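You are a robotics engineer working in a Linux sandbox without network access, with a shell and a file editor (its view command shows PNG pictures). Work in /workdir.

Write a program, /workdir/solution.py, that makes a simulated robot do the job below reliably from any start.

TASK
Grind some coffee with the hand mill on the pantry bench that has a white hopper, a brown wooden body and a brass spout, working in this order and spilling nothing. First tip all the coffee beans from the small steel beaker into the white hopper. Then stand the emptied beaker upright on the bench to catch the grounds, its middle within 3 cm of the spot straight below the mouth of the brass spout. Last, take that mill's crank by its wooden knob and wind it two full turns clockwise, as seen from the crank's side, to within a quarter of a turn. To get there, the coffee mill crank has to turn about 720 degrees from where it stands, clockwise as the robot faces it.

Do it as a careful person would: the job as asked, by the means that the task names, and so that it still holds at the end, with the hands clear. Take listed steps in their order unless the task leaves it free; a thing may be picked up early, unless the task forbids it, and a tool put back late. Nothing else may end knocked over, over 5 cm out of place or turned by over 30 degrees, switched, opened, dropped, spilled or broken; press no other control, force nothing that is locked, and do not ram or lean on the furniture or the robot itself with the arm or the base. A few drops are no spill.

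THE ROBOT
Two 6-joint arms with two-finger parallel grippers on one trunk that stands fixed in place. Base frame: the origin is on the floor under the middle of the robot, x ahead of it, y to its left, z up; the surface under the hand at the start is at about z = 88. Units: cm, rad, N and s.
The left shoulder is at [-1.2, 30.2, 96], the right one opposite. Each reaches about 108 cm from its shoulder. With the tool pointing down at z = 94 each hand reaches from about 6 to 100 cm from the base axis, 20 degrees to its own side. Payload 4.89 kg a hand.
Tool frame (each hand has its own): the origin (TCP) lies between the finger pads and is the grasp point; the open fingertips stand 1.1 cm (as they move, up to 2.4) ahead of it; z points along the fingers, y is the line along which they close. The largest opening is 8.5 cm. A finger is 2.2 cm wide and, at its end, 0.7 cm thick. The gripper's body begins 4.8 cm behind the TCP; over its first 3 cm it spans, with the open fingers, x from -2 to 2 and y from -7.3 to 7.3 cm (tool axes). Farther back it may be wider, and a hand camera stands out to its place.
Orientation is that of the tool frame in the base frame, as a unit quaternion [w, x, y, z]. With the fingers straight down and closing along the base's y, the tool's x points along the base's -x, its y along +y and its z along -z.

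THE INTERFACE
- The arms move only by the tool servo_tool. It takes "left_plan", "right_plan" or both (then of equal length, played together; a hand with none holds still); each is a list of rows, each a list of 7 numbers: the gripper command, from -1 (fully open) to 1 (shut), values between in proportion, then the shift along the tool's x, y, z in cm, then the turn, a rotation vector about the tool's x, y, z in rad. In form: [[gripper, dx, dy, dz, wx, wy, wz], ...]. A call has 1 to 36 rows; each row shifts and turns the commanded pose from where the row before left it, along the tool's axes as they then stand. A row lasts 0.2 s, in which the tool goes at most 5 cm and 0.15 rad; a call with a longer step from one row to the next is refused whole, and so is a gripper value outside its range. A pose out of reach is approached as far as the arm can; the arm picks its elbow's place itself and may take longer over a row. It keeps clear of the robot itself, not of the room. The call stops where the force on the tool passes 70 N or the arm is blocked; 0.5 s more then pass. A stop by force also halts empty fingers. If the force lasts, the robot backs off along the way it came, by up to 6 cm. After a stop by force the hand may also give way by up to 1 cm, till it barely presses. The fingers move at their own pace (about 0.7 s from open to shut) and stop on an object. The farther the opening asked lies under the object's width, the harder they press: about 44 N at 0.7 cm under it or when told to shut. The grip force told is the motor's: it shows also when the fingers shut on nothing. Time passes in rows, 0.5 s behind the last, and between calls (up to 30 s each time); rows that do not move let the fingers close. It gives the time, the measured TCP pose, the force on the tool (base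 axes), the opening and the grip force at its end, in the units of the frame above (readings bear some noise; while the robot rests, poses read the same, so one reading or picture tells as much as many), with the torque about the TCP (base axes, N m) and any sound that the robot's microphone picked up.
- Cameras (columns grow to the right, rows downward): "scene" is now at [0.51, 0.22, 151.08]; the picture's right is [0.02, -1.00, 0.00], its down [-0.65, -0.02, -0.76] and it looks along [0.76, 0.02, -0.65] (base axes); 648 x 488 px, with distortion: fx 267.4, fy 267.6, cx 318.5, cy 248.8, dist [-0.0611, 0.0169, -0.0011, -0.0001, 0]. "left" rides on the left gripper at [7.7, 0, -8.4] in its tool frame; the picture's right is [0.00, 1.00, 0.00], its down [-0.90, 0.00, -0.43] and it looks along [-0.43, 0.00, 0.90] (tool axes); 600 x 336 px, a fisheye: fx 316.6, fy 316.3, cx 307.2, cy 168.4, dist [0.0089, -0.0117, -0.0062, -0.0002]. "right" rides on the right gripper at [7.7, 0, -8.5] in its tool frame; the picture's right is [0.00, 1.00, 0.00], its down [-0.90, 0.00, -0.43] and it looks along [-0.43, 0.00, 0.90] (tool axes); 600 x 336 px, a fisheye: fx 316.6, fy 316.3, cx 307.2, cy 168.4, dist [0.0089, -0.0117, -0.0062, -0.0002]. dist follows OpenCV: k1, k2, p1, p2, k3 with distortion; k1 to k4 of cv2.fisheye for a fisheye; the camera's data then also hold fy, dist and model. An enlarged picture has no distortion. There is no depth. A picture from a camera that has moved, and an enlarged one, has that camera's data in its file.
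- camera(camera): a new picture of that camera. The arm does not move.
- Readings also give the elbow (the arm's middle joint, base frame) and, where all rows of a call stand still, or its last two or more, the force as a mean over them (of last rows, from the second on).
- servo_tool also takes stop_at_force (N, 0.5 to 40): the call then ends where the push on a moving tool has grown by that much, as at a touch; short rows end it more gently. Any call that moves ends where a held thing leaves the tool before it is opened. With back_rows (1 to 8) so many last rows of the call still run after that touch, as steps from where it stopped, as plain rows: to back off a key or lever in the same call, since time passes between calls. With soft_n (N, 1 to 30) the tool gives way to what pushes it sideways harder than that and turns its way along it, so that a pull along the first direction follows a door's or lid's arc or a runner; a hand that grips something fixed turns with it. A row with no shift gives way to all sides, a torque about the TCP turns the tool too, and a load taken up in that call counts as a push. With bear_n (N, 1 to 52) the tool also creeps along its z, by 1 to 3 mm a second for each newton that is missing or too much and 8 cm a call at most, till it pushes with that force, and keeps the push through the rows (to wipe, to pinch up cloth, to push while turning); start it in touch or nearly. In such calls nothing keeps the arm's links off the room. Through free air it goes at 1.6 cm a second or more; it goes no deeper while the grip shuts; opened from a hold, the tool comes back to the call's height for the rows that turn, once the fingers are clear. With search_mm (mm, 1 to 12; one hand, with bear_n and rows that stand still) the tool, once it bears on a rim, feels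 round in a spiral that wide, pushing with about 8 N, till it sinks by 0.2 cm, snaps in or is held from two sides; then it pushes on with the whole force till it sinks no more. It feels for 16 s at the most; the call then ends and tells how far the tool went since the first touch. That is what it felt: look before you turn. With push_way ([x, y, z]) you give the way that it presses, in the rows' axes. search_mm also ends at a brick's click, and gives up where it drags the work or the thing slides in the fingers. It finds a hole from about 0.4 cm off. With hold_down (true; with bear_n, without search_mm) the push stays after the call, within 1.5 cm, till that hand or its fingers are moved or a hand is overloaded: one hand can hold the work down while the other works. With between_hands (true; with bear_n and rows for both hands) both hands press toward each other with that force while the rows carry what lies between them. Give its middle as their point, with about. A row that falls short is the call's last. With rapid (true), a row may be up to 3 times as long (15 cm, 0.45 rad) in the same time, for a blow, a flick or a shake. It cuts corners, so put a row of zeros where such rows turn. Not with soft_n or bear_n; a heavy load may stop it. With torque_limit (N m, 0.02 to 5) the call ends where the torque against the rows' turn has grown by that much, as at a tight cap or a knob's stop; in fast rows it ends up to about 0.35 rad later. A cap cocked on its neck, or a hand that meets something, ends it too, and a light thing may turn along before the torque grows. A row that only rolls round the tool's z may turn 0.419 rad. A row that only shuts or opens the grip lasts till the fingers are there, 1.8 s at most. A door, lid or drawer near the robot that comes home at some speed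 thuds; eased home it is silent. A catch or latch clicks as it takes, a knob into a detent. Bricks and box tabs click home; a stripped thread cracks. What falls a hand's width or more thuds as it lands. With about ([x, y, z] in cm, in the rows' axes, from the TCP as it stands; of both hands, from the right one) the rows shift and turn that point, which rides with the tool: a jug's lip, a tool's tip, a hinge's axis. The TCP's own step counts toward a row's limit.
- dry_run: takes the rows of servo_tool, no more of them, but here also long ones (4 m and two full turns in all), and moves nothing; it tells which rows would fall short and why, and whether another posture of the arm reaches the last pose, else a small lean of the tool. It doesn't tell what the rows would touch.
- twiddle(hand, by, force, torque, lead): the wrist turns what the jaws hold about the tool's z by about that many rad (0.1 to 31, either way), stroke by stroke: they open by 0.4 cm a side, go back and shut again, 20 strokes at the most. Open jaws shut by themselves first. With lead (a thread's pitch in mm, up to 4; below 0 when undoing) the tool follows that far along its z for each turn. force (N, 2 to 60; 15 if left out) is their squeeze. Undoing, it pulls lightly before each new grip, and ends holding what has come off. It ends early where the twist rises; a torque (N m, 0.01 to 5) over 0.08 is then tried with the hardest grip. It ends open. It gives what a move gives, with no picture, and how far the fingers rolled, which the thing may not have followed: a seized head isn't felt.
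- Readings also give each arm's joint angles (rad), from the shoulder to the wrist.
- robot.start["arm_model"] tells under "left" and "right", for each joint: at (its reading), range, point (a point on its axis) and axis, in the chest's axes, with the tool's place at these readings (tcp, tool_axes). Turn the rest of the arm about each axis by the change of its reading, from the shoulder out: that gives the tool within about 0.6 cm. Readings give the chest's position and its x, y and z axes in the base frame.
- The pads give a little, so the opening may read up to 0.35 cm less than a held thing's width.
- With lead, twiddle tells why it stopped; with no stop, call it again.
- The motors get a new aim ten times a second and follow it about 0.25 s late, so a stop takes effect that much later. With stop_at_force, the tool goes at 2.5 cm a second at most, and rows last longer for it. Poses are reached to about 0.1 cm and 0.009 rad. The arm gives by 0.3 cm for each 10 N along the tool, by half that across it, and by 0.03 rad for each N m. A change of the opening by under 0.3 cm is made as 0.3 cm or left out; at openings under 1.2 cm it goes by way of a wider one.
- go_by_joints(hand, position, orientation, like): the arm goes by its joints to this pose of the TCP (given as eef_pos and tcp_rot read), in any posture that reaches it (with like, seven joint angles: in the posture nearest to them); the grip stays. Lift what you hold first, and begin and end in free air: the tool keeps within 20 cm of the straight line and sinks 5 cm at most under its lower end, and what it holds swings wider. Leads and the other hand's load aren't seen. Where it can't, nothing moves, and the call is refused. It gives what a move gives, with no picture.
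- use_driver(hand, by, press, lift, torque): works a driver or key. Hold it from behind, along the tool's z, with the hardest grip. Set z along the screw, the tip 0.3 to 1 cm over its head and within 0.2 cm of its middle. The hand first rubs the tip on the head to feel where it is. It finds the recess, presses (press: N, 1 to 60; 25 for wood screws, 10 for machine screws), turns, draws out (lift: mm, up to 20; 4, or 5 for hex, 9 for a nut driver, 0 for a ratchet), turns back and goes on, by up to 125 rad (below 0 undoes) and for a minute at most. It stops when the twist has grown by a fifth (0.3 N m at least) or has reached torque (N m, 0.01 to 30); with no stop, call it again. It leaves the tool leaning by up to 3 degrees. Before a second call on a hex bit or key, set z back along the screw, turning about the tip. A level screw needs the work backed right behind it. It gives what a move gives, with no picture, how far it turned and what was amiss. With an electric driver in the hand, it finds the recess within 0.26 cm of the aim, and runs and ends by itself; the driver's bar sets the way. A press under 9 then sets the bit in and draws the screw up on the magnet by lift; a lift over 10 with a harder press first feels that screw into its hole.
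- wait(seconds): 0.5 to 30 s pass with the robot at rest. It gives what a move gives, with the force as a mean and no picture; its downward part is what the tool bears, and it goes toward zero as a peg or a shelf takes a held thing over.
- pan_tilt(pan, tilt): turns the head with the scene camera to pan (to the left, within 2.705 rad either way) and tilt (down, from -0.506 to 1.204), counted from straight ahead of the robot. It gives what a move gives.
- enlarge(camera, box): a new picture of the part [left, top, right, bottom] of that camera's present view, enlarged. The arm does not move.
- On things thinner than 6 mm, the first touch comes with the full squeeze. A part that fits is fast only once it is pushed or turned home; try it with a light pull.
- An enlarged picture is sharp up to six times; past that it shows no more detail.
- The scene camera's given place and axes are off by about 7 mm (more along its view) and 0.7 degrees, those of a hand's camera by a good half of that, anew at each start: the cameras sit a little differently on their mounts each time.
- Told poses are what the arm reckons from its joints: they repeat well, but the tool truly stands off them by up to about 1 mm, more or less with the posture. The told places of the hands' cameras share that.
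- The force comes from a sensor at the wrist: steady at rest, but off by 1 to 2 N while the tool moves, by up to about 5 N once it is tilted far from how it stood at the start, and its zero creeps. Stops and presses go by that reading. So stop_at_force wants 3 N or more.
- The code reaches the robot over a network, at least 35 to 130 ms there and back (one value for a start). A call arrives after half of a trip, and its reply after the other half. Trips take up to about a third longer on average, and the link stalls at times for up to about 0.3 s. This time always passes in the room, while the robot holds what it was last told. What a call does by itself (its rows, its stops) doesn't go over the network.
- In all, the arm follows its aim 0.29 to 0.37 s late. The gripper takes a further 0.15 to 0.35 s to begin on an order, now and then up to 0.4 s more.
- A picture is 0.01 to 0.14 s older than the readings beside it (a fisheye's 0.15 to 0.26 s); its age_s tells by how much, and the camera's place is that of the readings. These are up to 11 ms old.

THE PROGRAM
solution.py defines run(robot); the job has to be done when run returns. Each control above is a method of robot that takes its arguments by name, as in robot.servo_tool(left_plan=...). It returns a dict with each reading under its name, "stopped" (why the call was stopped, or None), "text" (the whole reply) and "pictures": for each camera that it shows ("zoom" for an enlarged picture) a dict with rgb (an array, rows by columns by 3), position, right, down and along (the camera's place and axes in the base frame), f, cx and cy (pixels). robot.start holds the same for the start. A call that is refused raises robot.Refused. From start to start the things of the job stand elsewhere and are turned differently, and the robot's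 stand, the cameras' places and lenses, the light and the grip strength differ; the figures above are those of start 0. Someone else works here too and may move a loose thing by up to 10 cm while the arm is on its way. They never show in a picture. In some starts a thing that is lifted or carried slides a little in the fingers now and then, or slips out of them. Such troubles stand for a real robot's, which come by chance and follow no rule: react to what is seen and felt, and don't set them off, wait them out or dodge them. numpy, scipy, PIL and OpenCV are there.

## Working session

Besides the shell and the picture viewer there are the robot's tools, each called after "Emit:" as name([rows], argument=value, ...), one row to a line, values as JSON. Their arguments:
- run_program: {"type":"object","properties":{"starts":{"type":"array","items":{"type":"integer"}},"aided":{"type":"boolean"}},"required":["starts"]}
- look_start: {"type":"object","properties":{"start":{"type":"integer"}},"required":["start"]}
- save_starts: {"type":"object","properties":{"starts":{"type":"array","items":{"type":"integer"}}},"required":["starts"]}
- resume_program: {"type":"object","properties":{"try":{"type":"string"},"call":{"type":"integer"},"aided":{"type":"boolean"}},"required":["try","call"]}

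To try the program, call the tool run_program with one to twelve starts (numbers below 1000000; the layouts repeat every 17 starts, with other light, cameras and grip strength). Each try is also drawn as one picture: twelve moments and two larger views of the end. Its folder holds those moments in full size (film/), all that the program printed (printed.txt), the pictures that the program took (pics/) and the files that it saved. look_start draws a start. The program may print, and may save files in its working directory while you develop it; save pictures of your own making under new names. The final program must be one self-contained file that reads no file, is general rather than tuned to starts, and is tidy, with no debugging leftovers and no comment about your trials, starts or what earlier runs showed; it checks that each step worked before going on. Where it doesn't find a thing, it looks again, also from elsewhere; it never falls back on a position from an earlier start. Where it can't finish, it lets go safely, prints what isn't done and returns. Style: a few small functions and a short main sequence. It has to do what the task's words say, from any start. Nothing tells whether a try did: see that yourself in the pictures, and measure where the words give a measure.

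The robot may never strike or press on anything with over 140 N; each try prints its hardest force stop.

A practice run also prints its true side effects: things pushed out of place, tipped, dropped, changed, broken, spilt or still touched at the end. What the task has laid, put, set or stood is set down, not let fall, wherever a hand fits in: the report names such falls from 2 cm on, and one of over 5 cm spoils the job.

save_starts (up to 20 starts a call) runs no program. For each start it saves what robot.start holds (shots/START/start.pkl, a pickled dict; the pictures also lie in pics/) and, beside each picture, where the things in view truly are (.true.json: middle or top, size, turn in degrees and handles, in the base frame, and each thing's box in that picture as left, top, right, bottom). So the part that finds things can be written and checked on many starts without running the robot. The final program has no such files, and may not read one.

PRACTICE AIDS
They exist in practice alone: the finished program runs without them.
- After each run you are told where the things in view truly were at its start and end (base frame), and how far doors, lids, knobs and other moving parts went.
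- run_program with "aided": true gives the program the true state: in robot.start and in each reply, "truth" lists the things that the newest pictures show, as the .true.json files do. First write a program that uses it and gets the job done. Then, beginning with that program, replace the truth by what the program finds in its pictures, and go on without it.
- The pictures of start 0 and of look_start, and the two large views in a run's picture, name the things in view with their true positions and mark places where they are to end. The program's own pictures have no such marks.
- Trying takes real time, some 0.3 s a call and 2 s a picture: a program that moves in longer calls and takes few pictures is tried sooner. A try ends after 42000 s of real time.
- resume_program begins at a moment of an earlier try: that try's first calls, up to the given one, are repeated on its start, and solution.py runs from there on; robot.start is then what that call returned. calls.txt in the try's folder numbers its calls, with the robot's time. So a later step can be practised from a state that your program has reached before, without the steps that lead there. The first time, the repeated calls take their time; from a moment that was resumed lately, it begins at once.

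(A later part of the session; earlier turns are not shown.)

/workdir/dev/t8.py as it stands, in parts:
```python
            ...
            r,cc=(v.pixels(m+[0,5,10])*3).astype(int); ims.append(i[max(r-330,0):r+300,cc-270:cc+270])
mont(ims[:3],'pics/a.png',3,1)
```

Emit:
run_program(starts=[14,15,16,18,19,21])

```text
start 14: the program ran to its end; ended at 321 s after 146 calls; force stops 0; side effects: none; picture: runs/017_start14/film.png
truly, at the start (base frame, cm): beaker of coffee beans middle [46.0, 1.0, 92.3], turned 69.0 degrees; coffee mill middle [70.0, -5.8, 104.0], turned -90.0 degrees; coffee mill spout top [70.0, 2.7, 88.0], turned -90.0 degrees; coffee mill crank middle [59.3, -10.0, 102.2], turned to 0.0 degrees (shut 0.0, open 360.0)
truly, at the end (base frame, cm): beaker of coffee beans middle [69.2, 3.0, 92.3], turned -6.0 degrees; coffee mill middle [70.0, -5.8, 104.0], turned -90.0 degrees; coffee mill spout top [70.0, 2.7, 88.0], turned -90.0 degrees; coffee mill crank middle [59.3, -10.2, 102.2], turned to 718.2 degrees (shut 0.0, open 360.0); burger press lever middle [76.0, 35.2, 123.0], turned to 0.0 degrees (shut 0.0, open 100.0); scale pan middle [73.0, -55.0, 113.2], slid to 0.0 (shut -0.1, open 2.1); lid middle [40.0, -40.0, 100.4], turned -90.0 degrees; burger press ram middle [73.0, 40.0, 104.5], slid to 0.0 (shut 0.0, open 8.5)
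truly, parts that move: coffee mill crank turns from 0 (shut) to 360 (open) degrees: 0 at the start, -0.9 to 718.2 on the way, 718.2 at the end; burger press lever turns from 0 (shut) to 100 (open) degrees: 0 at the start, 0 to 0 on the way, 0 at the end; burger press ram slides from 0 (shut) to 85 (open) mm: 0 at the start, 0 to 0 on the way, 0 at the end; scale pan slides from -1 (shut) to 21 (open) mm: 0 at the start, 0 to 0 on the way, 0 at the end; scale needle turns from -20 (shut) to 320 (open) degrees: 0 at the start, 0 to 0 on the way, 0 at the end
Trying again: the left hand lost its hold
Trying again: the left hand lost its hold

start 15: the program ran to its end; ended at 326 s after 147 calls; force stops 0; side effects: none; picture: runs/017_start15/film.png
truly, at the start (base frame, cm): beaker of coffee beans middle [38.6, 6.1, 92.3], turned -144.0 degrees; coffee mill middle [70.0, -5.8, 104.0], turned -90.0 degrees; coffee mill spout top [70.0, 2.7, 88.0], turned -90.0 degrees; coffee mill crank middle [59.3, -10.0, 102.2], turned to 0.0 degrees (shut 0.0, open 360.0)
truly, at the end (base frame, cm): beaker of coffee beans middle [69.9, 3.2, 92.3], turned 159.0 degrees; coffee mill middle [70.0, -5.8, 104.0], turned -90.0 degrees; coffee mill spout top [70.0, 2.7, 88.0], turned -90.0 degrees; coffee mill crank middle [59.3, -10.5, 102.2], turned to 715.0 degrees (shut 0.0, open 360.0); burger press lever middle [76.0, 35.2, 123.0], turned to 0.0 degrees (shut 0.0, open 100.0); scale pan middle [73.0, -55.0, 113.2], slid to 0.0 (shut -0.1, open 2.1); lid middle [40.0, -40.0, 100.4], turned -90.0 degrees; burger press ram middle [73.0, 40.0, 104.5], slid to 0.0 (shut 0.0, open 8.5)
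truly, parts that move: coffee mill crank turns from 0 (shut) to 360 (open) degrees: 0 at the start, -0.9 to 715 on the way, 715 at the end; burger press lever turns from 0 (shut) to 100 (open) degrees: 0 at the start, 0 to 0 on the way, 0 at the end; burger press ram slides from 0 (shut) to 85 (open) mm: 0 at the start, 0 to 0 on the way, 0 at the end; scale pan slides from -1 (shut) to 21 (open) mm: 0 at the start, 0 to 0 on the way, 0 at the end; scale needle turns from -20 (shut) to 320 (open) degrees: 0 at the start, 0 to 0 on the way, 0 at the end
Trying again: the left hand lost its hold

start 16: the program ran to its end; ended at 203 s after 90 calls; force stops 0; side effects: none; picture: runs/017_start16/film.png
truly, at the start (base frame, cm): beaker of coffee beans middle [43.2, 13.7, 92.3], turned -125.0 degrees; coffee mill middle [75.0, -0.8, 104.0], turned -90.0 degrees; coffee mill spout top [75.0, 7.7, 88.0], turned -90.0 degrees; coffee mill crank middle [64.3, -5.0, 102.2], turned to 0.0 degrees (shut 0.0, open 360.0)
truly, at the end (base frame, cm): beaker of coffee beans middle [75.8, 7.5, 92.3], turned -128.0 degrees; coffee mill middle [75.0, -0.8, 104.0], turned -90.0 degrees; coffee mill spout top [75.0, 7.7, 88.0], turned -90.0 degrees; coffee mill crank middle [64.3, -5.4, 102.2], turned to 716.1 degrees (shut 0.0, open 360.0); burger press lever middle [81.0, 40.2, 123.0], turned to 0.0 degrees (shut 0.0, open 100.0); lid middle [45.0, -35.0, 100.4], turned -90.0 degrees; scale pan middle [78.0, -50.0, 113.2], slid to 0.0 (shut -0.1, open 2.1); lid middle [45.0, -50.0, 100.4], turned -90.0 degrees
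truly, parts that move: coffee mill crank turns from 0 (shut) to 360 (open) degrees: 0 at the start, -1.6 to 716.1 on the way, 716.1 at the end; burger press lever turns from 0 (shut) to 100 (open) degrees: 0 at the start, 0 to 0 on the way, 0 at the end; burger press ram slides from 0 (shut) to 85 (open) mm: 0 at the start, 0 to 0 on the way, 0 at the end; scale pan slides from -1 (shut) to 21 (open) mm: 0 at the start, 0 to 0 on the way, 0 at the end; scale needle turns from -20 (shut) to 320 (open) degrees: 0 at the start, 0 to 0 on the way, 0 at the end

start 18: the program ran to its end; ended at 329 s after 146 calls; force stops 0; side effects: none; picture: runs/017_start18/film.png
truly, at the start (base frame, cm): beaker of coffee beans middle [47.8, 27.0, 92.3], turned -36.0 degrees; coffee mill middle [75.0, -0.8, 104.0], turned -90.0 degrees; coffee mill spout top [75.0, 7.7, 88.0], turned -90.0 degrees; coffee mill crank middle [64.3, -5.0, 102.2], turned to 0.0 degrees (shut 0.0, open 360.0)
truly, at the end (base frame, cm): beaker of coffee beans middle [74.8, 8.0, 92.3], turned -121.0 degrees; coffee mill middle [75.0, -0.8, 104.0], turned -90.0 degrees; coffee mill spout top [75.0, 7.7, 88.0], turned -90.0 degrees; coffee mill crank middle [64.3, -5.3, 102.2], turned to 716.4 degrees (shut 0.0, open 360.0); burger press lever middle [81.0, 40.2, 123.0], turned to 0.0 degrees (shut 0.0, open 100.0); lid middle [45.0, -35.0, 100.4], turned -90.0 degrees; scale pan middle [78.0, -50.0, 113.2], slid to 0.0 (shut -0.1, open 2.1); lid middle [45.0, -50.0, 100.4], turned -90.0 degrees
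truly, parts that move: coffee mill crank turns from 0 (shut) to 360 (open) degrees: 0 at the start, -3.4 to 716.4 on the way, 716.4 at the end; burger press lever turns from 0 (shut) to 100 (open) degrees: 0 at the start, 0 to 0 on the way, 0 at the end; burger press ram slides from 0 (shut) to 85 (open) mm: 0 at the start, 0 to 0 on the way, 0 at the end; scale pan slides from -1 (shut) to 21 (open) mm: 0 at the start, 0 to 0 on the way, 0 at the end; scale needle turns from -20 (shut) to 320 (open) degrees: 0 at the start, 0 to 0 on the way, 0 at the end
Trying again: the left hand lost its hold
Trying again: the left hand lost its hold

start 19: the program ran to its end; ended at 209 s after 90 calls; force stops 0; side effects: none; picture: runs/017_start19/film.png
truly, at the start (base frame, cm): beaker of coffee beans middle [41.7, 9.5, 92.3], turned -89.0 degrees; coffee mill middle [80.0, -0.8, 104.0], turned -90.0 degrees; coffee mill spout top [80.0, 7.7, 88.0], turned -90.0 degrees; coffee mill crank middle [69.3, -5.0, 102.2], turned to 0.0 degrees (shut 0.0, open 360.0)
truly, at the end (base frame, cm): beaker of coffee beans middle [79.0, 7.9, 92.3], turned -75.0 degrees; coffee mill middle [80.0, -0.8, 104.0], turned -90.0 degrees; coffee mill spout top [80.0, 7.7, 88.0], turned -90.0 degrees; coffee mill crank middle [69.3, -4.9, 102.2], turned to 720.9 degrees (shut 0.0, open 360.0); burger press lever middle [86.0, 40.2, 123.0], turned to 0.0 degrees (shut 0.0, open 100.0); lid middle [50.0, -35.0, 100.4], turned -90.0 degrees; lid middle [50.0, -50.0, 100.4], turned -90.0 degrees; scale pan middle [83.0, -50.0, 113.2], slid to 0.0 (shut -0.1, open 2.1)
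truly, parts that move: coffee mill crank turns from 0 (shut) to 360 (open) degrees: 0 at the start, 0 to 720.9 on the way, 720.9 at the end; burger press lever turns from 0 (shut) to 100 (open) degrees: 0 at the start, 0 to 0 on the way, 0 at the end; burger press ram slides from 0 (shut) to 85 (open) mm: 0 at the start, 0 to 0 on the way, 0 at the end; scale pan slides from -1 (shut) to 21 (open) mm: 0 at the start, 0 to 0 on the way, 0 at the end; scale needle turns from -20 (shut) to 320 (open) degrees: 0 at the start, 0 to 0 on the way, 0 at the end

start 21: the program ran to its end; ended at 199 s after 90 calls; force stops 0; side effects: none; picture: runs/017_start21/film.png
truly, at the start (base frame, cm): beaker of coffee beans middle [45.0, 7.0, 92.3], turned 94.0 degrees; coffee mill middle [75.0, 4.2, 104.0], turned -90.0 degrees; coffee mill spout top [75.0, 12.7, 88.0], turned -90.0 degrees; coffee mill crank middle [64.3, 0.0, 102.2], turned to 0.0 degrees (shut 0.0, open 360.0)
truly, at the end (base frame, cm): beaker of coffee beans middle [75.1, 12.9, 92.3], turned 114.0 degrees; coffee mill middle [75.0, 4.2, 104.0], turned -90.0 degrees; coffee mill spout top [75.0, 12.7, 88.0], turned -90.0 degrees; coffee mill crank middle [64.3, -0.5, 102.2], turned to 714.9 degrees (shut 0.0, open 360.0); burger press lever middle [81.0, 45.1, 123.0], turned to 0.0 degrees (shut 0.0, open 100.0); scale pan middle [78.0, -45.0, 113.2], slid to 0.0 (shut -0.1, open 2.1); lid middle [45.0, -30.0, 100.4], turned -90.0 degrees; lid middle [45.0, -45.0, 100.4], turned -90.0 degrees
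truly, parts that move: coffee mill crank turns from 0 (shut) to 360 (open) degrees: 0 at the start, -1.4 to 714.9 on the way, 714.9 at the end; burger press lever turns from 0 (shut) to 100 (open) degrees: 0 at the start, 0 to 0 on the way, 0 at the end; burger press ram slides from 0 (shut) to 85 (open) mm: 0 at the start, 0 to 0 on the way, 0 at the end; scale pan slides from -1 (shut) to 21 (open) mm: 0 at the start, 0 to 0 on the way, 0 at the end; scale needle turns from -20 (shut) to 320 (open) degrees: 0 at the start, 0 to 0 on the way, 0 at the end
```

View /workdir/runs/017_start14/film.png

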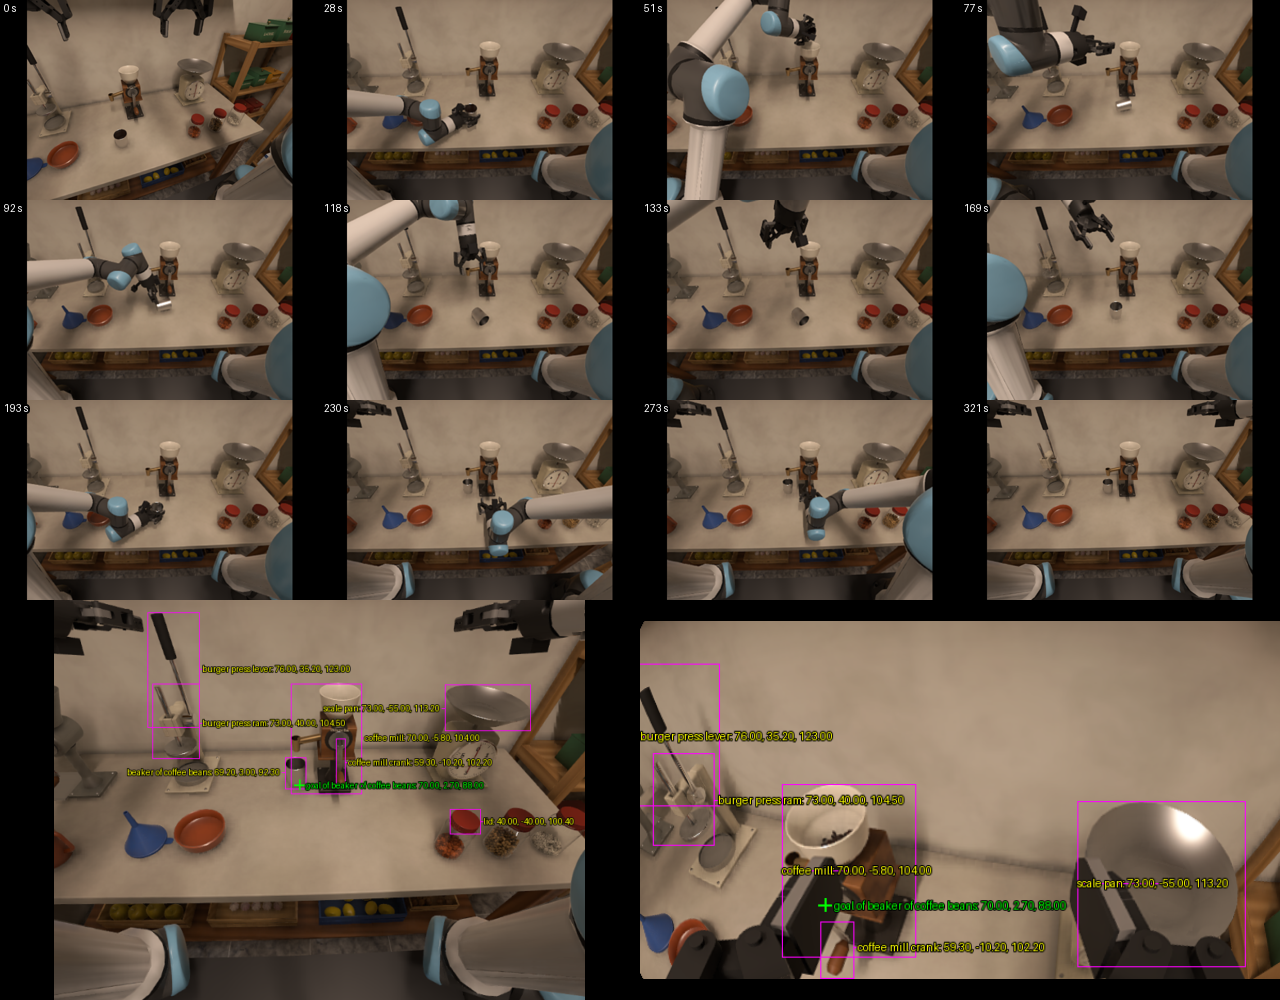

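```bash
cd /workdir && ls runs/017_start14 runs/017_start14/film; ls runs/017_start14/pics | grep png | tr '\n' ' '; cut -c1-130 runs/017_start14/calls.txt | sed -n 1,60p
```

```text
runs/017_start14:
calls.txt
film
film.png
pics
printed.txt
solution.py

runs/017_start14/film:
00_0s.png
01_28s.png
02_51s.png
03_77s.png
04_92s.png
05_118s.png
06_133s.png
07_169s.png
08_193s.png
09_230s.png
10_273s.png
11_321s.png
000_left.png 000_right.png 000_scene.png 004_left.png 007_scene.png 008_zoom.png 013_left.png 017_left.png 022_left.png 026_left.png 028_left.png 031_left.png 037_left.png 038_left.png 048_scene.png 049_zoom.png 055_left.png 074_scene.png 075_zoom.png 080_left.png 099_scene.png 100_zoom.png 105_left.png 108_left.png 113_left.png 125_scene.png 126_zoom.png 129_right.png 172_right.png 177_scene.png 178_zoom.png 1 3.3 s servo_tool
2 7.5 s go_by_joints
3 7.6 s camera
4 9.4 s go_by_joints
5 10.7 s pan_tilt
6 10.7 s camera
7 10.8 s enlarge
8 15.4 s go_by_joints
9 17.9 s servo_tool
10 20.3 s servo_tool
11 20.3 s camera
12 21.9 s servo_tool
13 27.8 s servo_tool
14 27.8 s camera
15 29.9 s servo_tool
16 31.4 s servo_tool
17 32.8 s servo_tool
18 32.8 s camera
19 37.3 s servo_tool
20 42.6 s servo_tool
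21 42.7 s camera
22 46.5 s servo_tool
23 46.6 s camera
24 50.6 s servo_tool
25 50.7 s camera
26 56.8 s servo_tool
27 60.7 s servo_tool
28 66.0 s servo_tool
29 66.1 s camera
30 66.2 s camera
31 69.8 s servo_tool
32 71.7 s servo_tool
33 74.4 s servo_tool
34 75.3 s servo_tool
35 76.9 s servo_tool
36 78.7 s go_by_joints
37 79.8 s pan_tilt
38 79.8 s camera
39 79.9 s enlarge
40 86.5 s go_by_joints
41 89.3 s servo_tool
42 91.6 s servo_tool
43 91.7 s camera
44 93.8 s servo_tool
45 99.4 s servo_tool
46 101.5 s servo_tool
47 102.7 s servo_tool
48 104.8 s servo_tool
49 109.1 s servo_tool
50 111.0 s servo_tool
51 113.2 s servo_tool
52 115.9 s servo_tool
53 118.2 s servo_tool
54 121.0 s servo_tool
55 124.6 s go_by_joints
56 125.6 s pan_tilt
57 125.7 s camera
58 125.8 s enlarge
59 133.0 s go_by_joints
60 136.2 s servo_tool
```

View /workdir/runs/017_start15/film.png

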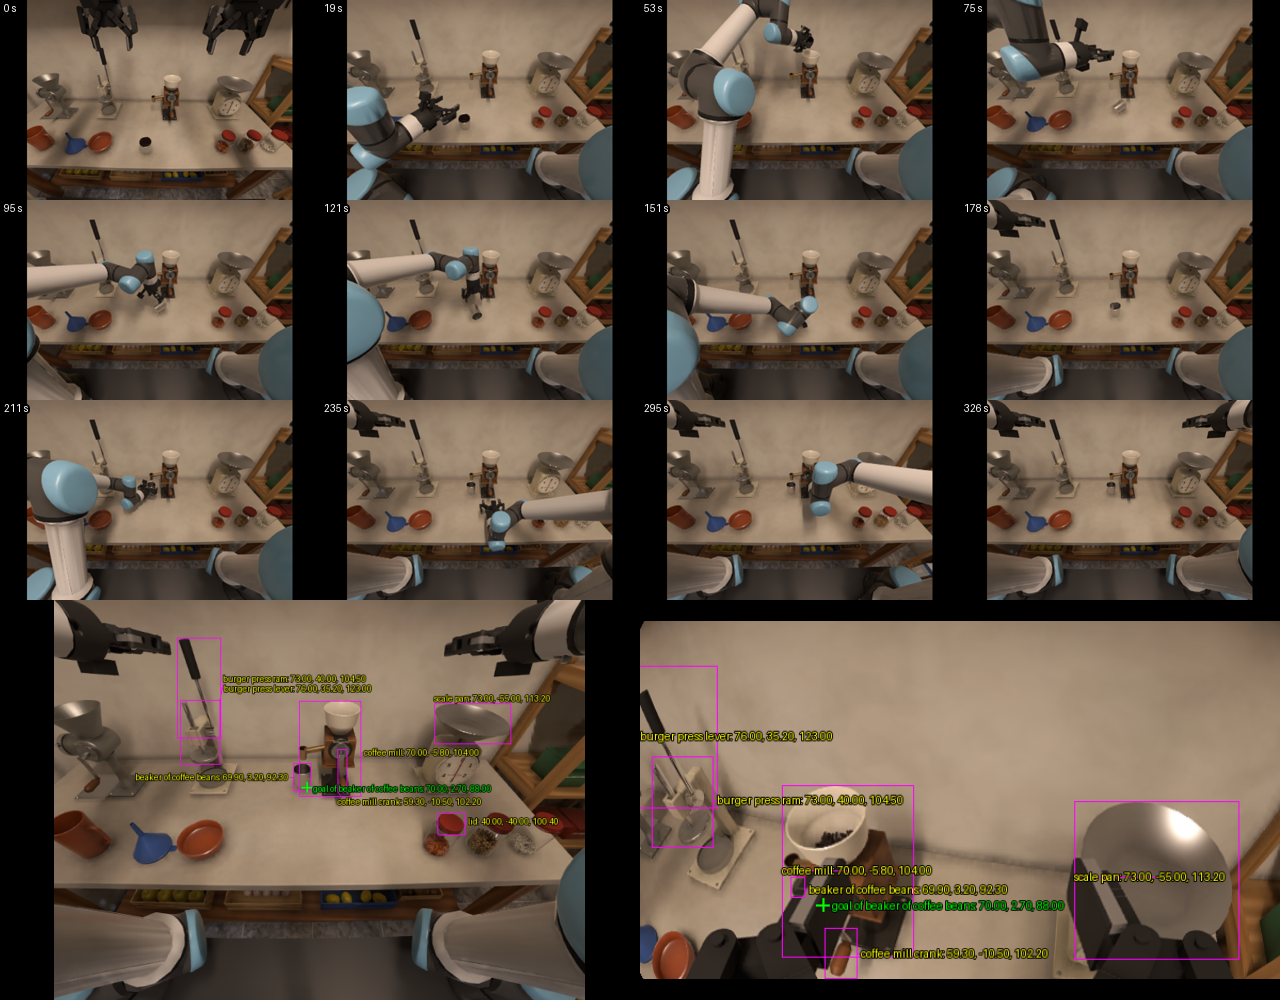

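View /workdir/runs/017_start18/film.png

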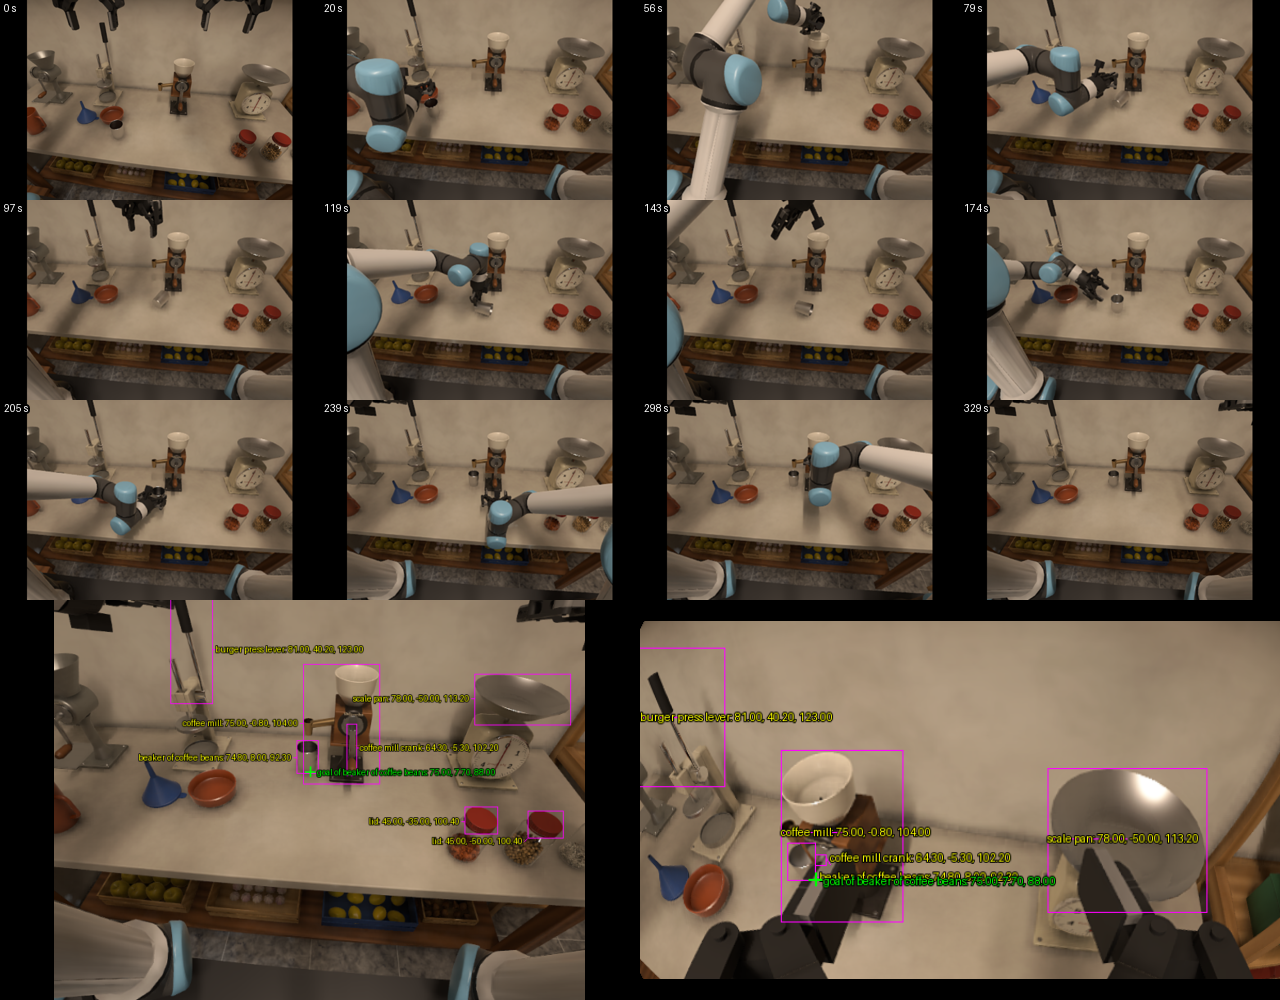

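```bash
cd /workdir && cat > dev/sheet.py <<'EOF'
import sys,glob,cv2,numpy as np
# sheet.py COLS WIDTH files...
cols,w=int(sys.argv[1]),int(sys.argv[2]); ims=[]
for f in sys.argv[3:]:
    im=cv2.imread(f); h=int(w*0.62); s=min(w/im.shape[1],h/im.shape[0]); im=cv2.resize(im,None,fx=s,fy=s,interpolation=cv2.INTER_AREA)
    c=np.zeros((h,w,3),np.uint8); c[:im.shape[0],:im.shape[1]]=im[:h,:w]
    p=f.split('/'); cv2.putText(c,p[1][4:]+' '+p[-1][:-4],(3,12),0,0.4,(0,255,255),1); ims.append(c)
while len(ims)%cols: ims.append(np.zeros_like(ims[0]))
cv2.imwrite('pics/a.png',np.vstack([np.hstack(ims[i:i+cols]) for i in range(0,len(ims),cols)]))
EOF
python dev/sheet.py 3 400 $(ls runs/017_start18/pics/*_left.png | sed -n 2,10p)
```

```text
(no output)
```

View /workdir/pics/a.png

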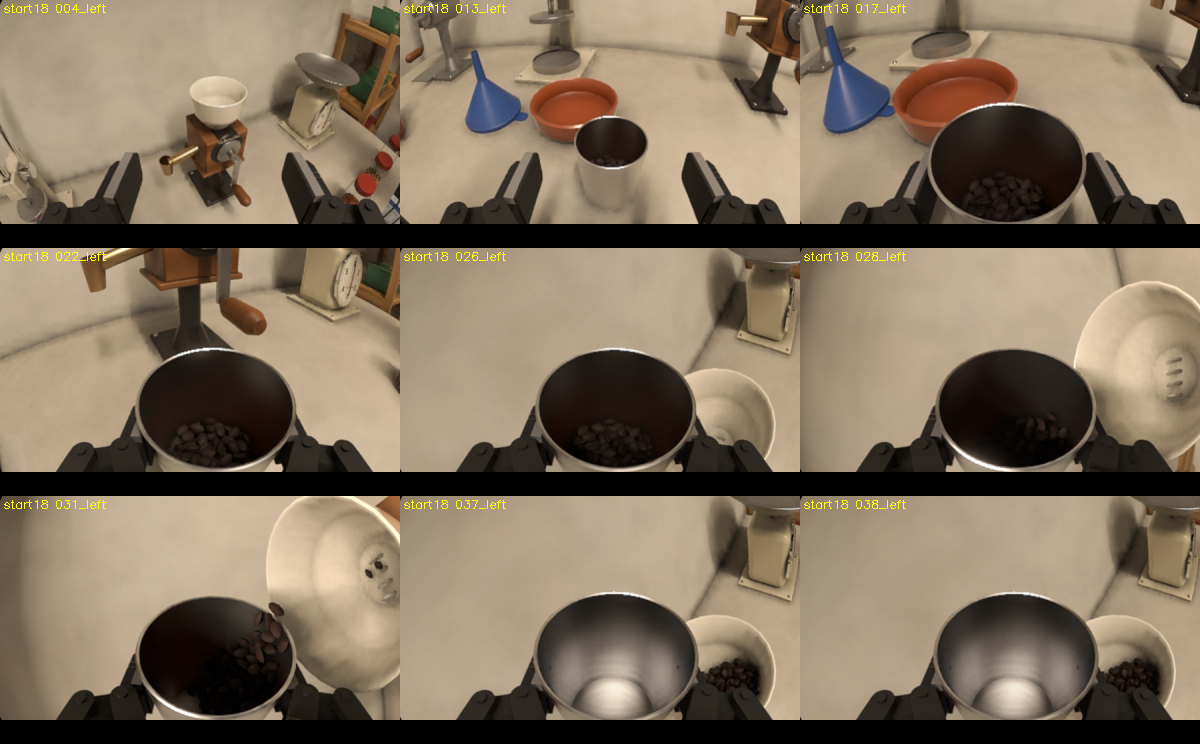

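Emit:
run_program(starts=[17,20,22,23,24,25,26,27,28,29,30,1004])

```text
start 17: the program ran to its end; ended at 343 s after 152 calls; force stops 0; side effects: none; picture: runs/018_start17/film.png
truly, at the start (base frame, cm): beaker of coffee beans middle [30.6, 12.5, 92.3], turned -119.0 degrees; coffee mill middle [65.0, -10.8, 104.0], turned -90.0 degrees; coffee mill spout top [65.0, -2.3, 88.0], turned -90.0 degrees; coffee mill crank middle [54.3, -15.0, 102.2], turned to 0.0 degrees (shut 0.0, open 360.0); burger press lever middle [71.0, 30.1, 123.0], turned to 0.0 degrees (shut 0.0, open 100.0)
truly, at the end (base frame, cm): beaker of coffee beans middle [64.8, -2.4, 92.3], turned 153.0 degrees; coffee mill middle [65.0, -10.8, 104.0], turned -90.0 degrees; coffee mill spout top [65.0, -2.3, 88.0], turned -90.0 degrees; coffee mill crank middle [54.3, -15.3, 102.2], turned to 717.1 degrees (shut 0.0, open 360.0); burger press lever middle [71.0, 30.1, 123.0], turned to 0.0 degrees (shut 0.0, open 100.0); burger press ram middle [68.0, 35.0, 104.5], slid to 0.0 (shut 0.0, open 8.5); scale pan middle [68.0, -60.0, 113.2], slid to 0.0 (shut -0.1, open 2.1); lid middle [35.0, -45.0, 100.4], turned -90.0 degrees
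truly, parts that move: coffee mill crank turns from 0 (shut) to 360 (open) degrees: 0 at the start, -0.8 to 717.1 on the way, 717.1 at the end; burger press lever turns from 0 (shut) to 100 (open) degrees: 0 at the start, 0 to 0 on the way, 0 at the end; burger press ram slides from 0 (shut) to 85 (open) mm: 0 at the start, 0 to 0 on the way, 0 at the end; scale pan slides from -1 (shut) to 21 (open) mm: 0 at the start, 0 to 0 on the way, 0 at the end; scale needle turns from -20 (shut) to 320 (open) degrees: 0 at the start, 0 to 0 on the way, 0 at the end
Trying again: the left hand lost its hold
Trying again: a move was refused: it found no way there; nothing moved

start 20: the program ran to its end; ended at 204 s after 90 calls; force stops 0; side effects: none; picture: runs/018_start20/film.png
truly, at the start (base frame, cm): beaker of coffee beans middle [56.2, 7.1, 92.3], turned -138.0 degrees; coffee mill middle [80.0, -5.8, 104.0], turned -90.0 degrees; coffee mill spout top [80.0, 2.7, 88.0], turned -90.0 degrees; coffee mill crank middle [69.3, -10.0, 102.2], turned to 0.0 degrees (shut 0.0, open 360.0)
truly, at the end (base frame, cm): beaker of coffee beans middle [80.0, 2.8, 92.3], turned -131.0 degrees; coffee mill middle [80.0, -5.8, 104.0], turned -90.0 degrees; coffee mill spout top [80.0, 2.7, 88.0], turned -90.0 degrees; coffee mill crank middle [69.3, -10.5, 102.2], turned to 715.0 degrees (shut 0.0, open 360.0); burger press lever middle [86.0, 35.1, 123.0], turned to 0.0 degrees (shut 0.0, open 100.0); lid middle [50.0, -40.0, 100.4], turned -90.0 degrees
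truly, parts that move: coffee mill crank turns from 0 (shut) to 360 (open) degrees: 0 at the start, -5 to 715 on the way, 715 at the end; burger press lever turns from 0 (shut) to 100 (open) degrees: 0 at the start, 0 to 0 on the way, 0 at the end; burger press ram slides from 0 (shut) to 85 (open) mm: 0 at the start, 0 to 0 on the way, 0 at the end; scale pan slides from -1 (shut) to 21 (open) mm: 0 at the start, 0 to 0 on the way, 0 at the end; scale needle turns from -20 (shut) to 320 (open) degrees: 0 at the start, 0 to 0 on the way, 0 at the end

start 22: the program ran to its end; ended at 200 s after 90 calls; force stops 0; side effects: none; picture: runs/018_start22/film.png
truly, at the start (base frame, cm): beaker of coffee beans middle [51.6, 14.2, 92.3], turned -72.0 degrees; coffee mill middle [80.0, 4.2, 104.0], turned -90.0 degrees; coffee mill spout top [80.0, 12.7, 88.0], turned -90.0 degrees; coffee mill crank middle [69.3, 0.0, 102.2], turned to 0.0 degrees (shut 0.0, open 360.0)
truly, at the end (base frame, cm): beaker of coffee beans middle [79.6, 13.5, 92.3], turned -77.0 degrees; coffee mill middle [80.0, 4.2, 104.0], turned -90.0 degrees; coffee mill spout top [80.0, 12.7, 88.0], turned -90.0 degrees; coffee mill crank middle [69.3, -0.6, 102.2], turned to 714.6 degrees (shut 0.0, open 360.0); lid middle [50.0, -30.0, 100.4], turned -90.0 degrees; burger press lever middle [86.0, 45.1, 123.0], turned to 0.0 degrees (shut 0.0, open 100.0); lid middle [50.0, -45.0, 100.4], turned -90.0 degrees; scale pan middle [83.0, -45.0, 113.2], slid to 0.0 (shut -0.1, open 2.1)
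truly, parts that move: coffee mill crank turns from 0 (shut) to 360 (open) degrees: 0 at the start, -2 to 714.6 on the way, 714.6 at the end; burger press lever turns from 0 (shut) to 100 (open) degrees: 0 at the start, 0 to 0 on the way, 0 at the end; burger press ram slides from 0 (shut) to 85 (open) mm: 0 at the start, 0 to 0 on the way, 0 at the end; scale pan slides from -1 (shut) to 21 (open) mm: 0 at the start, 0 to 0 on the way, 0 at the end; scale needle turns from -20 (shut) to 320 (open) degrees: 0 at the start, 0 to 0 on the way, 0 at the end

start 23: the program ran to its end; ended at 4 s after 2 calls; force stops 0; side effects: none; picture: runs/018_start23/film.png
truly, at the start (base frame, cm): beaker of coffee beans middle [45.5, -4.7, 92.3], turned 27.0 degrees; coffee mill middle [75.0, 4.2, 104.0], turned -90.0 degrees; coffee mill spout top [75.0, 12.7, 88.0], turned -90.0 degrees; coffee mill crank middle [64.3, 0.0, 102.2], turned to 0.0 degrees (shut 0.0, open 360.0)
truly, at the end (base frame, cm): beaker of coffee beans middle [45.5, -4.7, 92.3], turned 27.0 degrees; coffee mill middle [75.0, 4.2, 104.0], turned -90.0 degrees; coffee mill spout top [75.0, 12.7, 88.0], turned -90.0 degrees; coffee mill crank middle [64.3, 0.0, 102.2], turned to 0.0 degrees (shut 0.0, open 360.0); lid middle [45.0, -45.0, 100.4], turned -90.0 degrees; lid middle [45.0, -30.0, 100.4], turned -90.0 degrees; lid middle [45.0, -60.0, 100.4], turned -90.0 degrees
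truly, parts that move: coffee mill crank turns from 0 (shut) to 360 (open) degrees: 0 at the start, 0 to 0 on the way, 0 at the end
Stopped because a move was refused: it found no way there; nothing moved. Not done: ['tipping the beans into the hopper', 'standing the beaker under the spout', 'winding the crank']

start 24: the program ran to its end; ended at 210 s after 90 calls; force stops 0; side effects: none; picture: runs/018_start24/film.png
truly, at the start (base frame, cm): beaker of coffee beans middle [38.3, -7.1, 92.3], turned -114.0 degrees; coffee mill middle [70.0, -5.8, 104.0], turned -90.0 degrees; coffee mill spout top [70.0, 2.7, 88.0], turned -90.0 degrees; coffee mill crank middle [59.3, -10.0, 102.2], turned to 0.0 degrees (shut 0.0, open 360.0)
truly, at the end (base frame, cm): beaker of coffee beans middle [70.4, 2.5, 92.3], turned -82.0 degrees; coffee mill middle [70.0, -5.8, 104.0], turned -90.0 degrees; coffee mill spout top [70.0, 2.7, 88.0], turned -90.0 degrees; coffee mill crank middle [59.3, -10.3, 102.2], turned to 717.2 degrees (shut 0.0, open 360.0); burger press lever middle [76.0, 35.2, 123.0], turned to 0.0 degrees (shut 0.0, open 100.0); scale pan middle [73.0, -55.0, 113.2], slid to 0.0 (shut -0.1, open 2.1); lid middle [40.0, -40.0, 100.4], turned -90.0 degrees; burger press ram middle [73.0, 40.0, 104.5], slid to 0.0 (shut 0.0, open 8.5)
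truly, parts that move: coffee mill crank turns from 0 (shut) to 360 (open) degrees: 0 at the start, -4.2 to 717.2 on the way, 717.2 at the end; burger press lever turns from 0 (shut) to 100 (open) degrees: 0 at the start, 0 to 0 on the way, 0 at the end; burger press ram slides from 0 (shut) to 85 (open) mm: 0 at the start, 0 to 0 on the way, 0 at the end; scale pan slides from -1 (shut) to 21 (open) mm: 0 at the start, 0 to 0 on the way, 0 at the end; scale needle turns from -20 (shut) to 320 (open) degrees: 0 at the start, 0 to 0 on the way, 0 at the end

start 25: the program ran to its end; ended at 280 s after 128 calls; force stops 0; side effects: none; picture: runs/018_start25/film.png
truly, at the start (base frame, cm): beaker of coffee beans middle [60.1, 20.3, 92.3], turned 22.0 degrees; coffee mill middle [80.0, -0.8, 104.0], turned -90.0 degrees; coffee mill spout top [80.0, 7.7, 88.0], turned -90.0 degrees; coffee mill crank middle [69.3, -5.0, 102.2], turned to 0.0 degrees (shut 0.0, open 360.0)
truly, at the end (base frame, cm): beaker of coffee beans middle [80.0, 8.0, 92.3], turned -84.0 degrees; coffee mill middle [80.0, -0.8, 104.0], turned -90.0 degrees; coffee mill spout top [80.0, 7.7, 88.0], turned -90.0 degrees; coffee mill crank middle [69.3, -5.7, 102.2], turned to 712.4 degrees (shut 0.0, open 360.0); burger press lever middle [86.0, 40.2, 123.0], turned to 0.0 degrees (shut 0.0, open 100.0); lid middle [50.0, -35.0, 100.4], turned -90.0 degrees; lid middle [50.0, -50.0, 100.4], turned -90.0 degrees; scale pan middle [83.0, -50.0, 113.2], slid to 0.0 (shut -0.1, open 2.1)
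truly, parts that move: coffee mill crank turns from 0 (shut) to 360 (open) degrees: 0 at the start, -6.3 to 712.4 on the way, 712.4 at the end; burger press lever turns from 0 (shut) to 100 (open) degrees: 0 at the start, 0 to 0 on the way, 0 at the end; burger press ram slides from 0 (shut) to 85 (open) mm: 0 at the start, 0 to 0 on the way, 0 at the end; scale pan slides from -1 (shut) to 21 (open) mm: 0 at the start, 0 to 0 on the way, 0 at the end; scale needle turns from -20 (shut) to 320 (open) degrees: 0 at the start, 0 to 0 on the way, 0 at the end
Trying again: the left hand lost its hold

start 26: the program ran to its end; ended at 200 s after 90 calls; force stops 0; side effects: none; picture: runs/018_start26/film.png
truly, at the start (base frame, cm): beaker of coffee beans middle [43.0, -2.2, 92.3], turned 35.0 degrees; coffee mill middle [70.0, 4.2, 104.0], turned -90.0 degrees; coffee mill spout top [70.0, 12.7, 88.0], turned -90.0 degrees; coffee mill crank middle [59.3, 0.0, 102.2], turned to 0.0 degrees (shut 0.0, open 360.0)
truly, at the end (base frame, cm): beaker of coffee beans middle [69.8, 12.8, 92.3], turned 53.0 degrees; coffee mill middle [70.0, 4.2, 104.0], turned -90.0 degrees; coffee mill spout top [70.0, 12.7, 88.0], turned -90.0 degrees; coffee mill crank middle [59.3, -0.4, 102.2], turned to 716.3 degrees (shut 0.0, open 360.0); burger press lever middle [76.0, 45.2, 123.0], turned to 0.0 degrees (shut 0.0, open 100.0); scale pan middle [73.0, -45.0, 113.2], slid to 0.0 (shut -0.1, open 2.1); lid middle [40.0, -30.0, 100.4], turned -90.0 degrees; lid middle [40.0, -45.0, 100.4], turned -90.0 degrees; burger press ram middle [73.0, 50.0, 104.5], slid to 0.0 (shut 0.0, open 8.5)
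truly, parts that move: coffee mill crank turns from 0 (shut) to 360 (open) degrees: 0 at the start, -4.1 to 716.3 on the way, 716.3 at the end; burger press lever turns from 0 (shut) to 100 (open) degrees: 0 at the start, 0 to 0 on the way, 0 at the end; burger press ram slides from 0 (shut) to 85 (open) mm: 0 at the start, 0 to 0 on the way, 0 at the end; scale pan slides from -1 (shut) to 21 (open) mm: 0 at the start, 0 to 0 on the way, 0 at the end; scale needle turns from -20 (shut) to 320 (open) degrees: 0 at the start, 0 to 0 on the way, 0 at the end

start 27: the program ran to its end; ended at 199 s after 90 calls; force stops 0; side effects: none; picture: runs/018_start27/film.png
truly, at the start (base frame, cm): beaker of coffee beans middle [30.2, 5.8, 92.3], turned 149.0 degrees; coffee mill middle [60.0, -5.8, 104.0], turned -90.0 degrees; coffee mill spout top [60.0, 2.7, 88.0], turned -90.0 degrees; coffee mill crank middle [49.3, -10.0, 102.2], turned to 0.0 degrees (shut 0.0, open 360.0); burger press lever middle [66.0, 35.2, 123.0], turned to 0.0 degrees (shut 0.0, open 100.0)
truly, at the end (base frame, cm): beaker of coffee beans middle [59.8, 2.8, 92.3], turned 144.0 degrees; coffee mill middle [60.0, -5.8, 104.0], turned -90.0 degrees; coffee mill spout top [60.0, 2.7, 88.0], turned -90.0 degrees; coffee mill crank middle [49.3, -9.9, 102.2], turned to 721.2 degrees (shut 0.0, open 360.0); burger press lever middle [66.0, 35.2, 123.0], turned to 0.0 degrees (shut 0.0, open 100.0); scale pan middle [63.0, -55.0, 113.2], slid to 0.0 (shut -0.1, open 2.1); burger press ram middle [63.0, 40.0, 104.5], slid to 0.0 (shut 0.0, open 8.5)
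truly, parts that move: coffee mill crank turns from 0 (shut) to 360 (open) degrees: 0 at the start, 0 to 721.2 on the way, 721.2 at the end; burger press lever turns from 0 (shut) to 100 (open) degrees: 0 at the start, 0 to 0 on the way, 0 at the end; scale pan slides from -1 (shut) to 21 (open) mm: 0 at the start, 0 to 0 on the way, 0 at the end; burger press ram slides from 0 (shut) to 85 (open) mm: 0 at the start, 0 to 0 on the way, 0 at the end; scale needle turns from -20 (shut) to 320 (open) degrees: 0 at the start, 0 to 0 on the way, 0 at the end

start 28: the program ran to its end; ended at 203 s after 90 calls; force stops 0; side effects: none; picture: runs/018_start28/film.png
truly, at the start (base frame, cm): beaker of coffee beans middle [44.2, 5.7, 92.3], turned 19.0 degrees; coffee mill middle [75.0, -0.8, 104.0], turned -90.0 degrees; coffee mill spout top [75.0, 7.7, 88.0], turned -90.0 degrees; coffee mill crank middle [64.3, -5.0, 102.2], turned to 0.0 degrees (shut 0.0, open 360.0)
truly, at the end (base frame, cm): beaker of coffee beans middle [75.3, 7.4, 92.3], turned 25.0 degrees; coffee mill middle [75.0, -0.8, 104.0], turned -90.0 degrees; coffee mill spout top [75.0, 7.7, 88.0], turned -90.0 degrees; coffee mill crank middle [64.3, -5.4, 102.2], turned to 716.3 degrees (shut 0.0, open 360.0); burger press lever middle [81.0, 40.2, 123.0], turned to 0.0 degrees (shut 0.0, open 100.0); lid middle [45.0, -35.0, 100.4], turned -90.0 degrees; scale pan middle [78.0, -50.0, 113.2], slid to 0.0 (shut -0.1, open 2.1); lid middle [45.0, -50.0, 100.4], turned -90.0 degrees
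truly, parts that move: coffee mill crank turns from 0 (shut) to 360 (open) degrees: 0 at the start, -3.3 to 716.3 on the way, 716.3 at the end; burger press lever turns from 0 (shut) to 100 (open) degrees: 0 at the start, 0 to 0 on the way, 0 at the end; burger press ram slides from 0 (shut) to 85 (open) mm: 0 at the start, 0 to 0 on the way, 0 at the end; scale pan slides from -1 (shut) to 21 (open) mm: 0 at the start, 0 to 0 on the way, 0 at the end; scale needle turns from -20 (shut) to 320 (open) degrees: 0 at the start, 0 to 0 on the way, 0 at the end

start 29: the program ran to its end; ended at 206 s after 90 calls; force stops 0; side effects: none; picture: runs/018_start29/film.png
truly, at the start (base frame, cm): beaker of coffee beans middle [36.6, -3.3, 92.3], turned 53.0 degrees; coffee mill middle [70.0, -0.8, 104.0], turned -90.0 degrees; coffee mill spout top [70.0, 7.7, 88.0], turned -90.0 degrees; coffee mill crank middle [59.3, -5.0, 102.2], turned to 0.0 degrees (shut 0.0, open 360.0)
truly, at the end (base frame, cm): beaker of coffee beans middle [69.9, 7.5, 92.3], turned 78.0 degrees; coffee mill middle [70.0, -0.8, 104.0], turned -90.0 degrees; coffee mill spout top [70.0, 7.7, 88.0], turned -90.0 degrees; coffee mill crank middle [59.3, -5.3, 102.2], turned to 717.1 degrees (shut 0.0, open 360.0); burger press lever middle [76.0, 40.1, 123.0], turned to 0.0 degrees (shut 0.0, open 100.0); scale pan middle [73.0, -50.0, 113.2], slid to 0.0 (shut -0.1, open 2.1); lid middle [40.0, -35.0, 100.4], turned -90.0 degrees; burger press ram middle [73.0, 45.0, 104.5], slid to 0.0 (shut 0.0, open 8.5); lid middle [40.0, -50.0, 100.4], turned -90.0 degrees
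truly, parts that move: coffee mill crank turns from 0 (shut) to 360 (open) degrees: 0 at the start, -0.8 to 717.1 on the way, 717.1 at the end; burger press lever turns from 0 (shut) to 100 (open) degrees: 0 at the start, 0 to 0 on the way, 0 at the end; burger press ram slides from 0 (shut) to 85 (open) mm: 0 at the start, 0 to 0 on the way, 0 at the end; scale pan slides from -1 (shut) to 21 (open) mm: 0 at the start, 0 to 0 on the way, 0 at the end; scale needle turns from -20 (shut) to 320 (open) degrees: 0 at the start, 0 to 0 on the way, 0 at the end

start 30: the program ran to its end; ended at 206 s after 90 calls; force stops 0; side effects: none; picture: runs/018_start30/film.png
truly, at the start (base frame, cm): beaker of coffee beans middle [32.5, -12.4, 92.3], turned -148.0 degrees; coffee mill middle [70.0, -5.8, 104.0], turned -90.0 degrees; coffee mill spout top [70.0, 2.7, 88.0], turned -90.0 degrees; coffee mill crank middle [59.3, -10.0, 102.2], turned to 0.0 degrees (shut 0.0, open 360.0)
truly, at the end (base frame, cm): beaker of coffee beans middle [69.8, 3.2, 92.3], turned -116.0 degrees; coffee mill middle [70.0, -5.8, 104.0], turned -90.0 degrees; coffee mill spout top [70.0, 2.7, 88.0], turned -90.0 degrees; coffee mill crank middle [59.3, -10.4, 102.2], turned to 716.0 degrees (shut 0.0, open 360.0); burger press lever middle [76.0, 35.2, 123.0], turned to 0.0 degrees (shut 0.0, open 100.0); scale pan middle [73.0, -55.0, 113.2], slid to 0.0 (shut -0.1, open 2.1); lid middle [40.0, -40.0, 100.4], turned -90.0 degrees; burger press ram middle [73.0, 40.0, 104.5], slid to 0.0 (shut 0.0, open 8.5)
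truly, parts that move: coffee mill crank turns from 0 (shut) to 360 (open) degrees: 0 at the start, -2.6 to 716 on the way, 716 at the end; burger press lever turns from 0 (shut) to 100 (open) degrees: 0 at the start, 0 to 0 on the way, 0 at the end; burger press ram slides from 0 (shut) to 85 (open) mm: 0 at the start, 0 to 0 on the way, 0 at the end; scale pan slides from -1 (shut) to 21 (open) mm: 0 at the start, 0 to 0 on the way, 0 at the end; scale needle turns from -20 (shut) to 320 (open) degrees: 0 at the start, 0 to 0 on the way, 0 at the end

start 1004: the program ran to its end; ended at 470 s after 206 calls; force stops 0; side effects: none; picture: runs/018_start1004/film.png
truly, at the start (base frame, cm): beaker of coffee beans middle [47.8, 27.0, 92.3], turned -36.0 degrees; coffee mill middle [75.0, -0.8, 104.0], turned -90.0 degrees; coffee mill spout top [75.0, 7.7, 88.0], turned -90.0 degrees; coffee mill crank middle [64.3, -5.0, 102.2], turned to 0.0 degrees (shut 0.0, open 360.0)
truly, at the end (base frame, cm): beaker of coffee beans middle [75.1, 7.6, 92.3], turned 179.0 degrees; coffee mill middle [75.0, -0.8, 104.0], turned -90.0 degrees; coffee mill spout top [75.0, 7.7, 88.0], turned -90.0 degrees; coffee mill crank middle [64.3, -5.4, 102.2], turned to 716.3 degrees (shut 0.0, open 360.0); burger press lever middle [81.0, 40.2, 123.0], turned to 0.0 degrees (shut 0.0, open 100.0); lid middle [45.0, -35.0, 100.4], turned -90.0 degrees; scale pan middle [78.0, -50.0, 113.2], slid to 0.0 (shut -0.1, open 2.1); lid middle [45.0, -50.0, 100.4], turned -90.0 degrees
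truly, parts that move: coffee mill crank turns from 0 (shut) to 360 (open) degrees: 0 at the start, -3.9 to 716.3 on the way, 716.3 at the end; burger press lever turns from 0 (shut) to 100 (open) degrees: 0 at the start, 0 to 0 on the way, 0 at the end; burger press ram slides from 0 (shut) to 85 (open) mm: 0 at the start, 0 to 0 on the way, 0 at the end; scale pan slides from -1 (shut) to 21 (open) mm: 0 at the start, 0 to 0 on the way, 0 at the end; scale needle turns from -20 (shut) to 320 (open) degrees: 0 at the start, 0 to 0 on the way, 0 at the end
Trying again: the left hand lost its hold
Trying again: the beaker isn't where it was seen
Trying again: the beaker isn't where it was seen
Trying again: the beaker isn't where it was seen
Trying again: the beaker isn't where it was seen
Trying again: the beaker isn't where it was seen
Trying again: the left hand lost its hold
```

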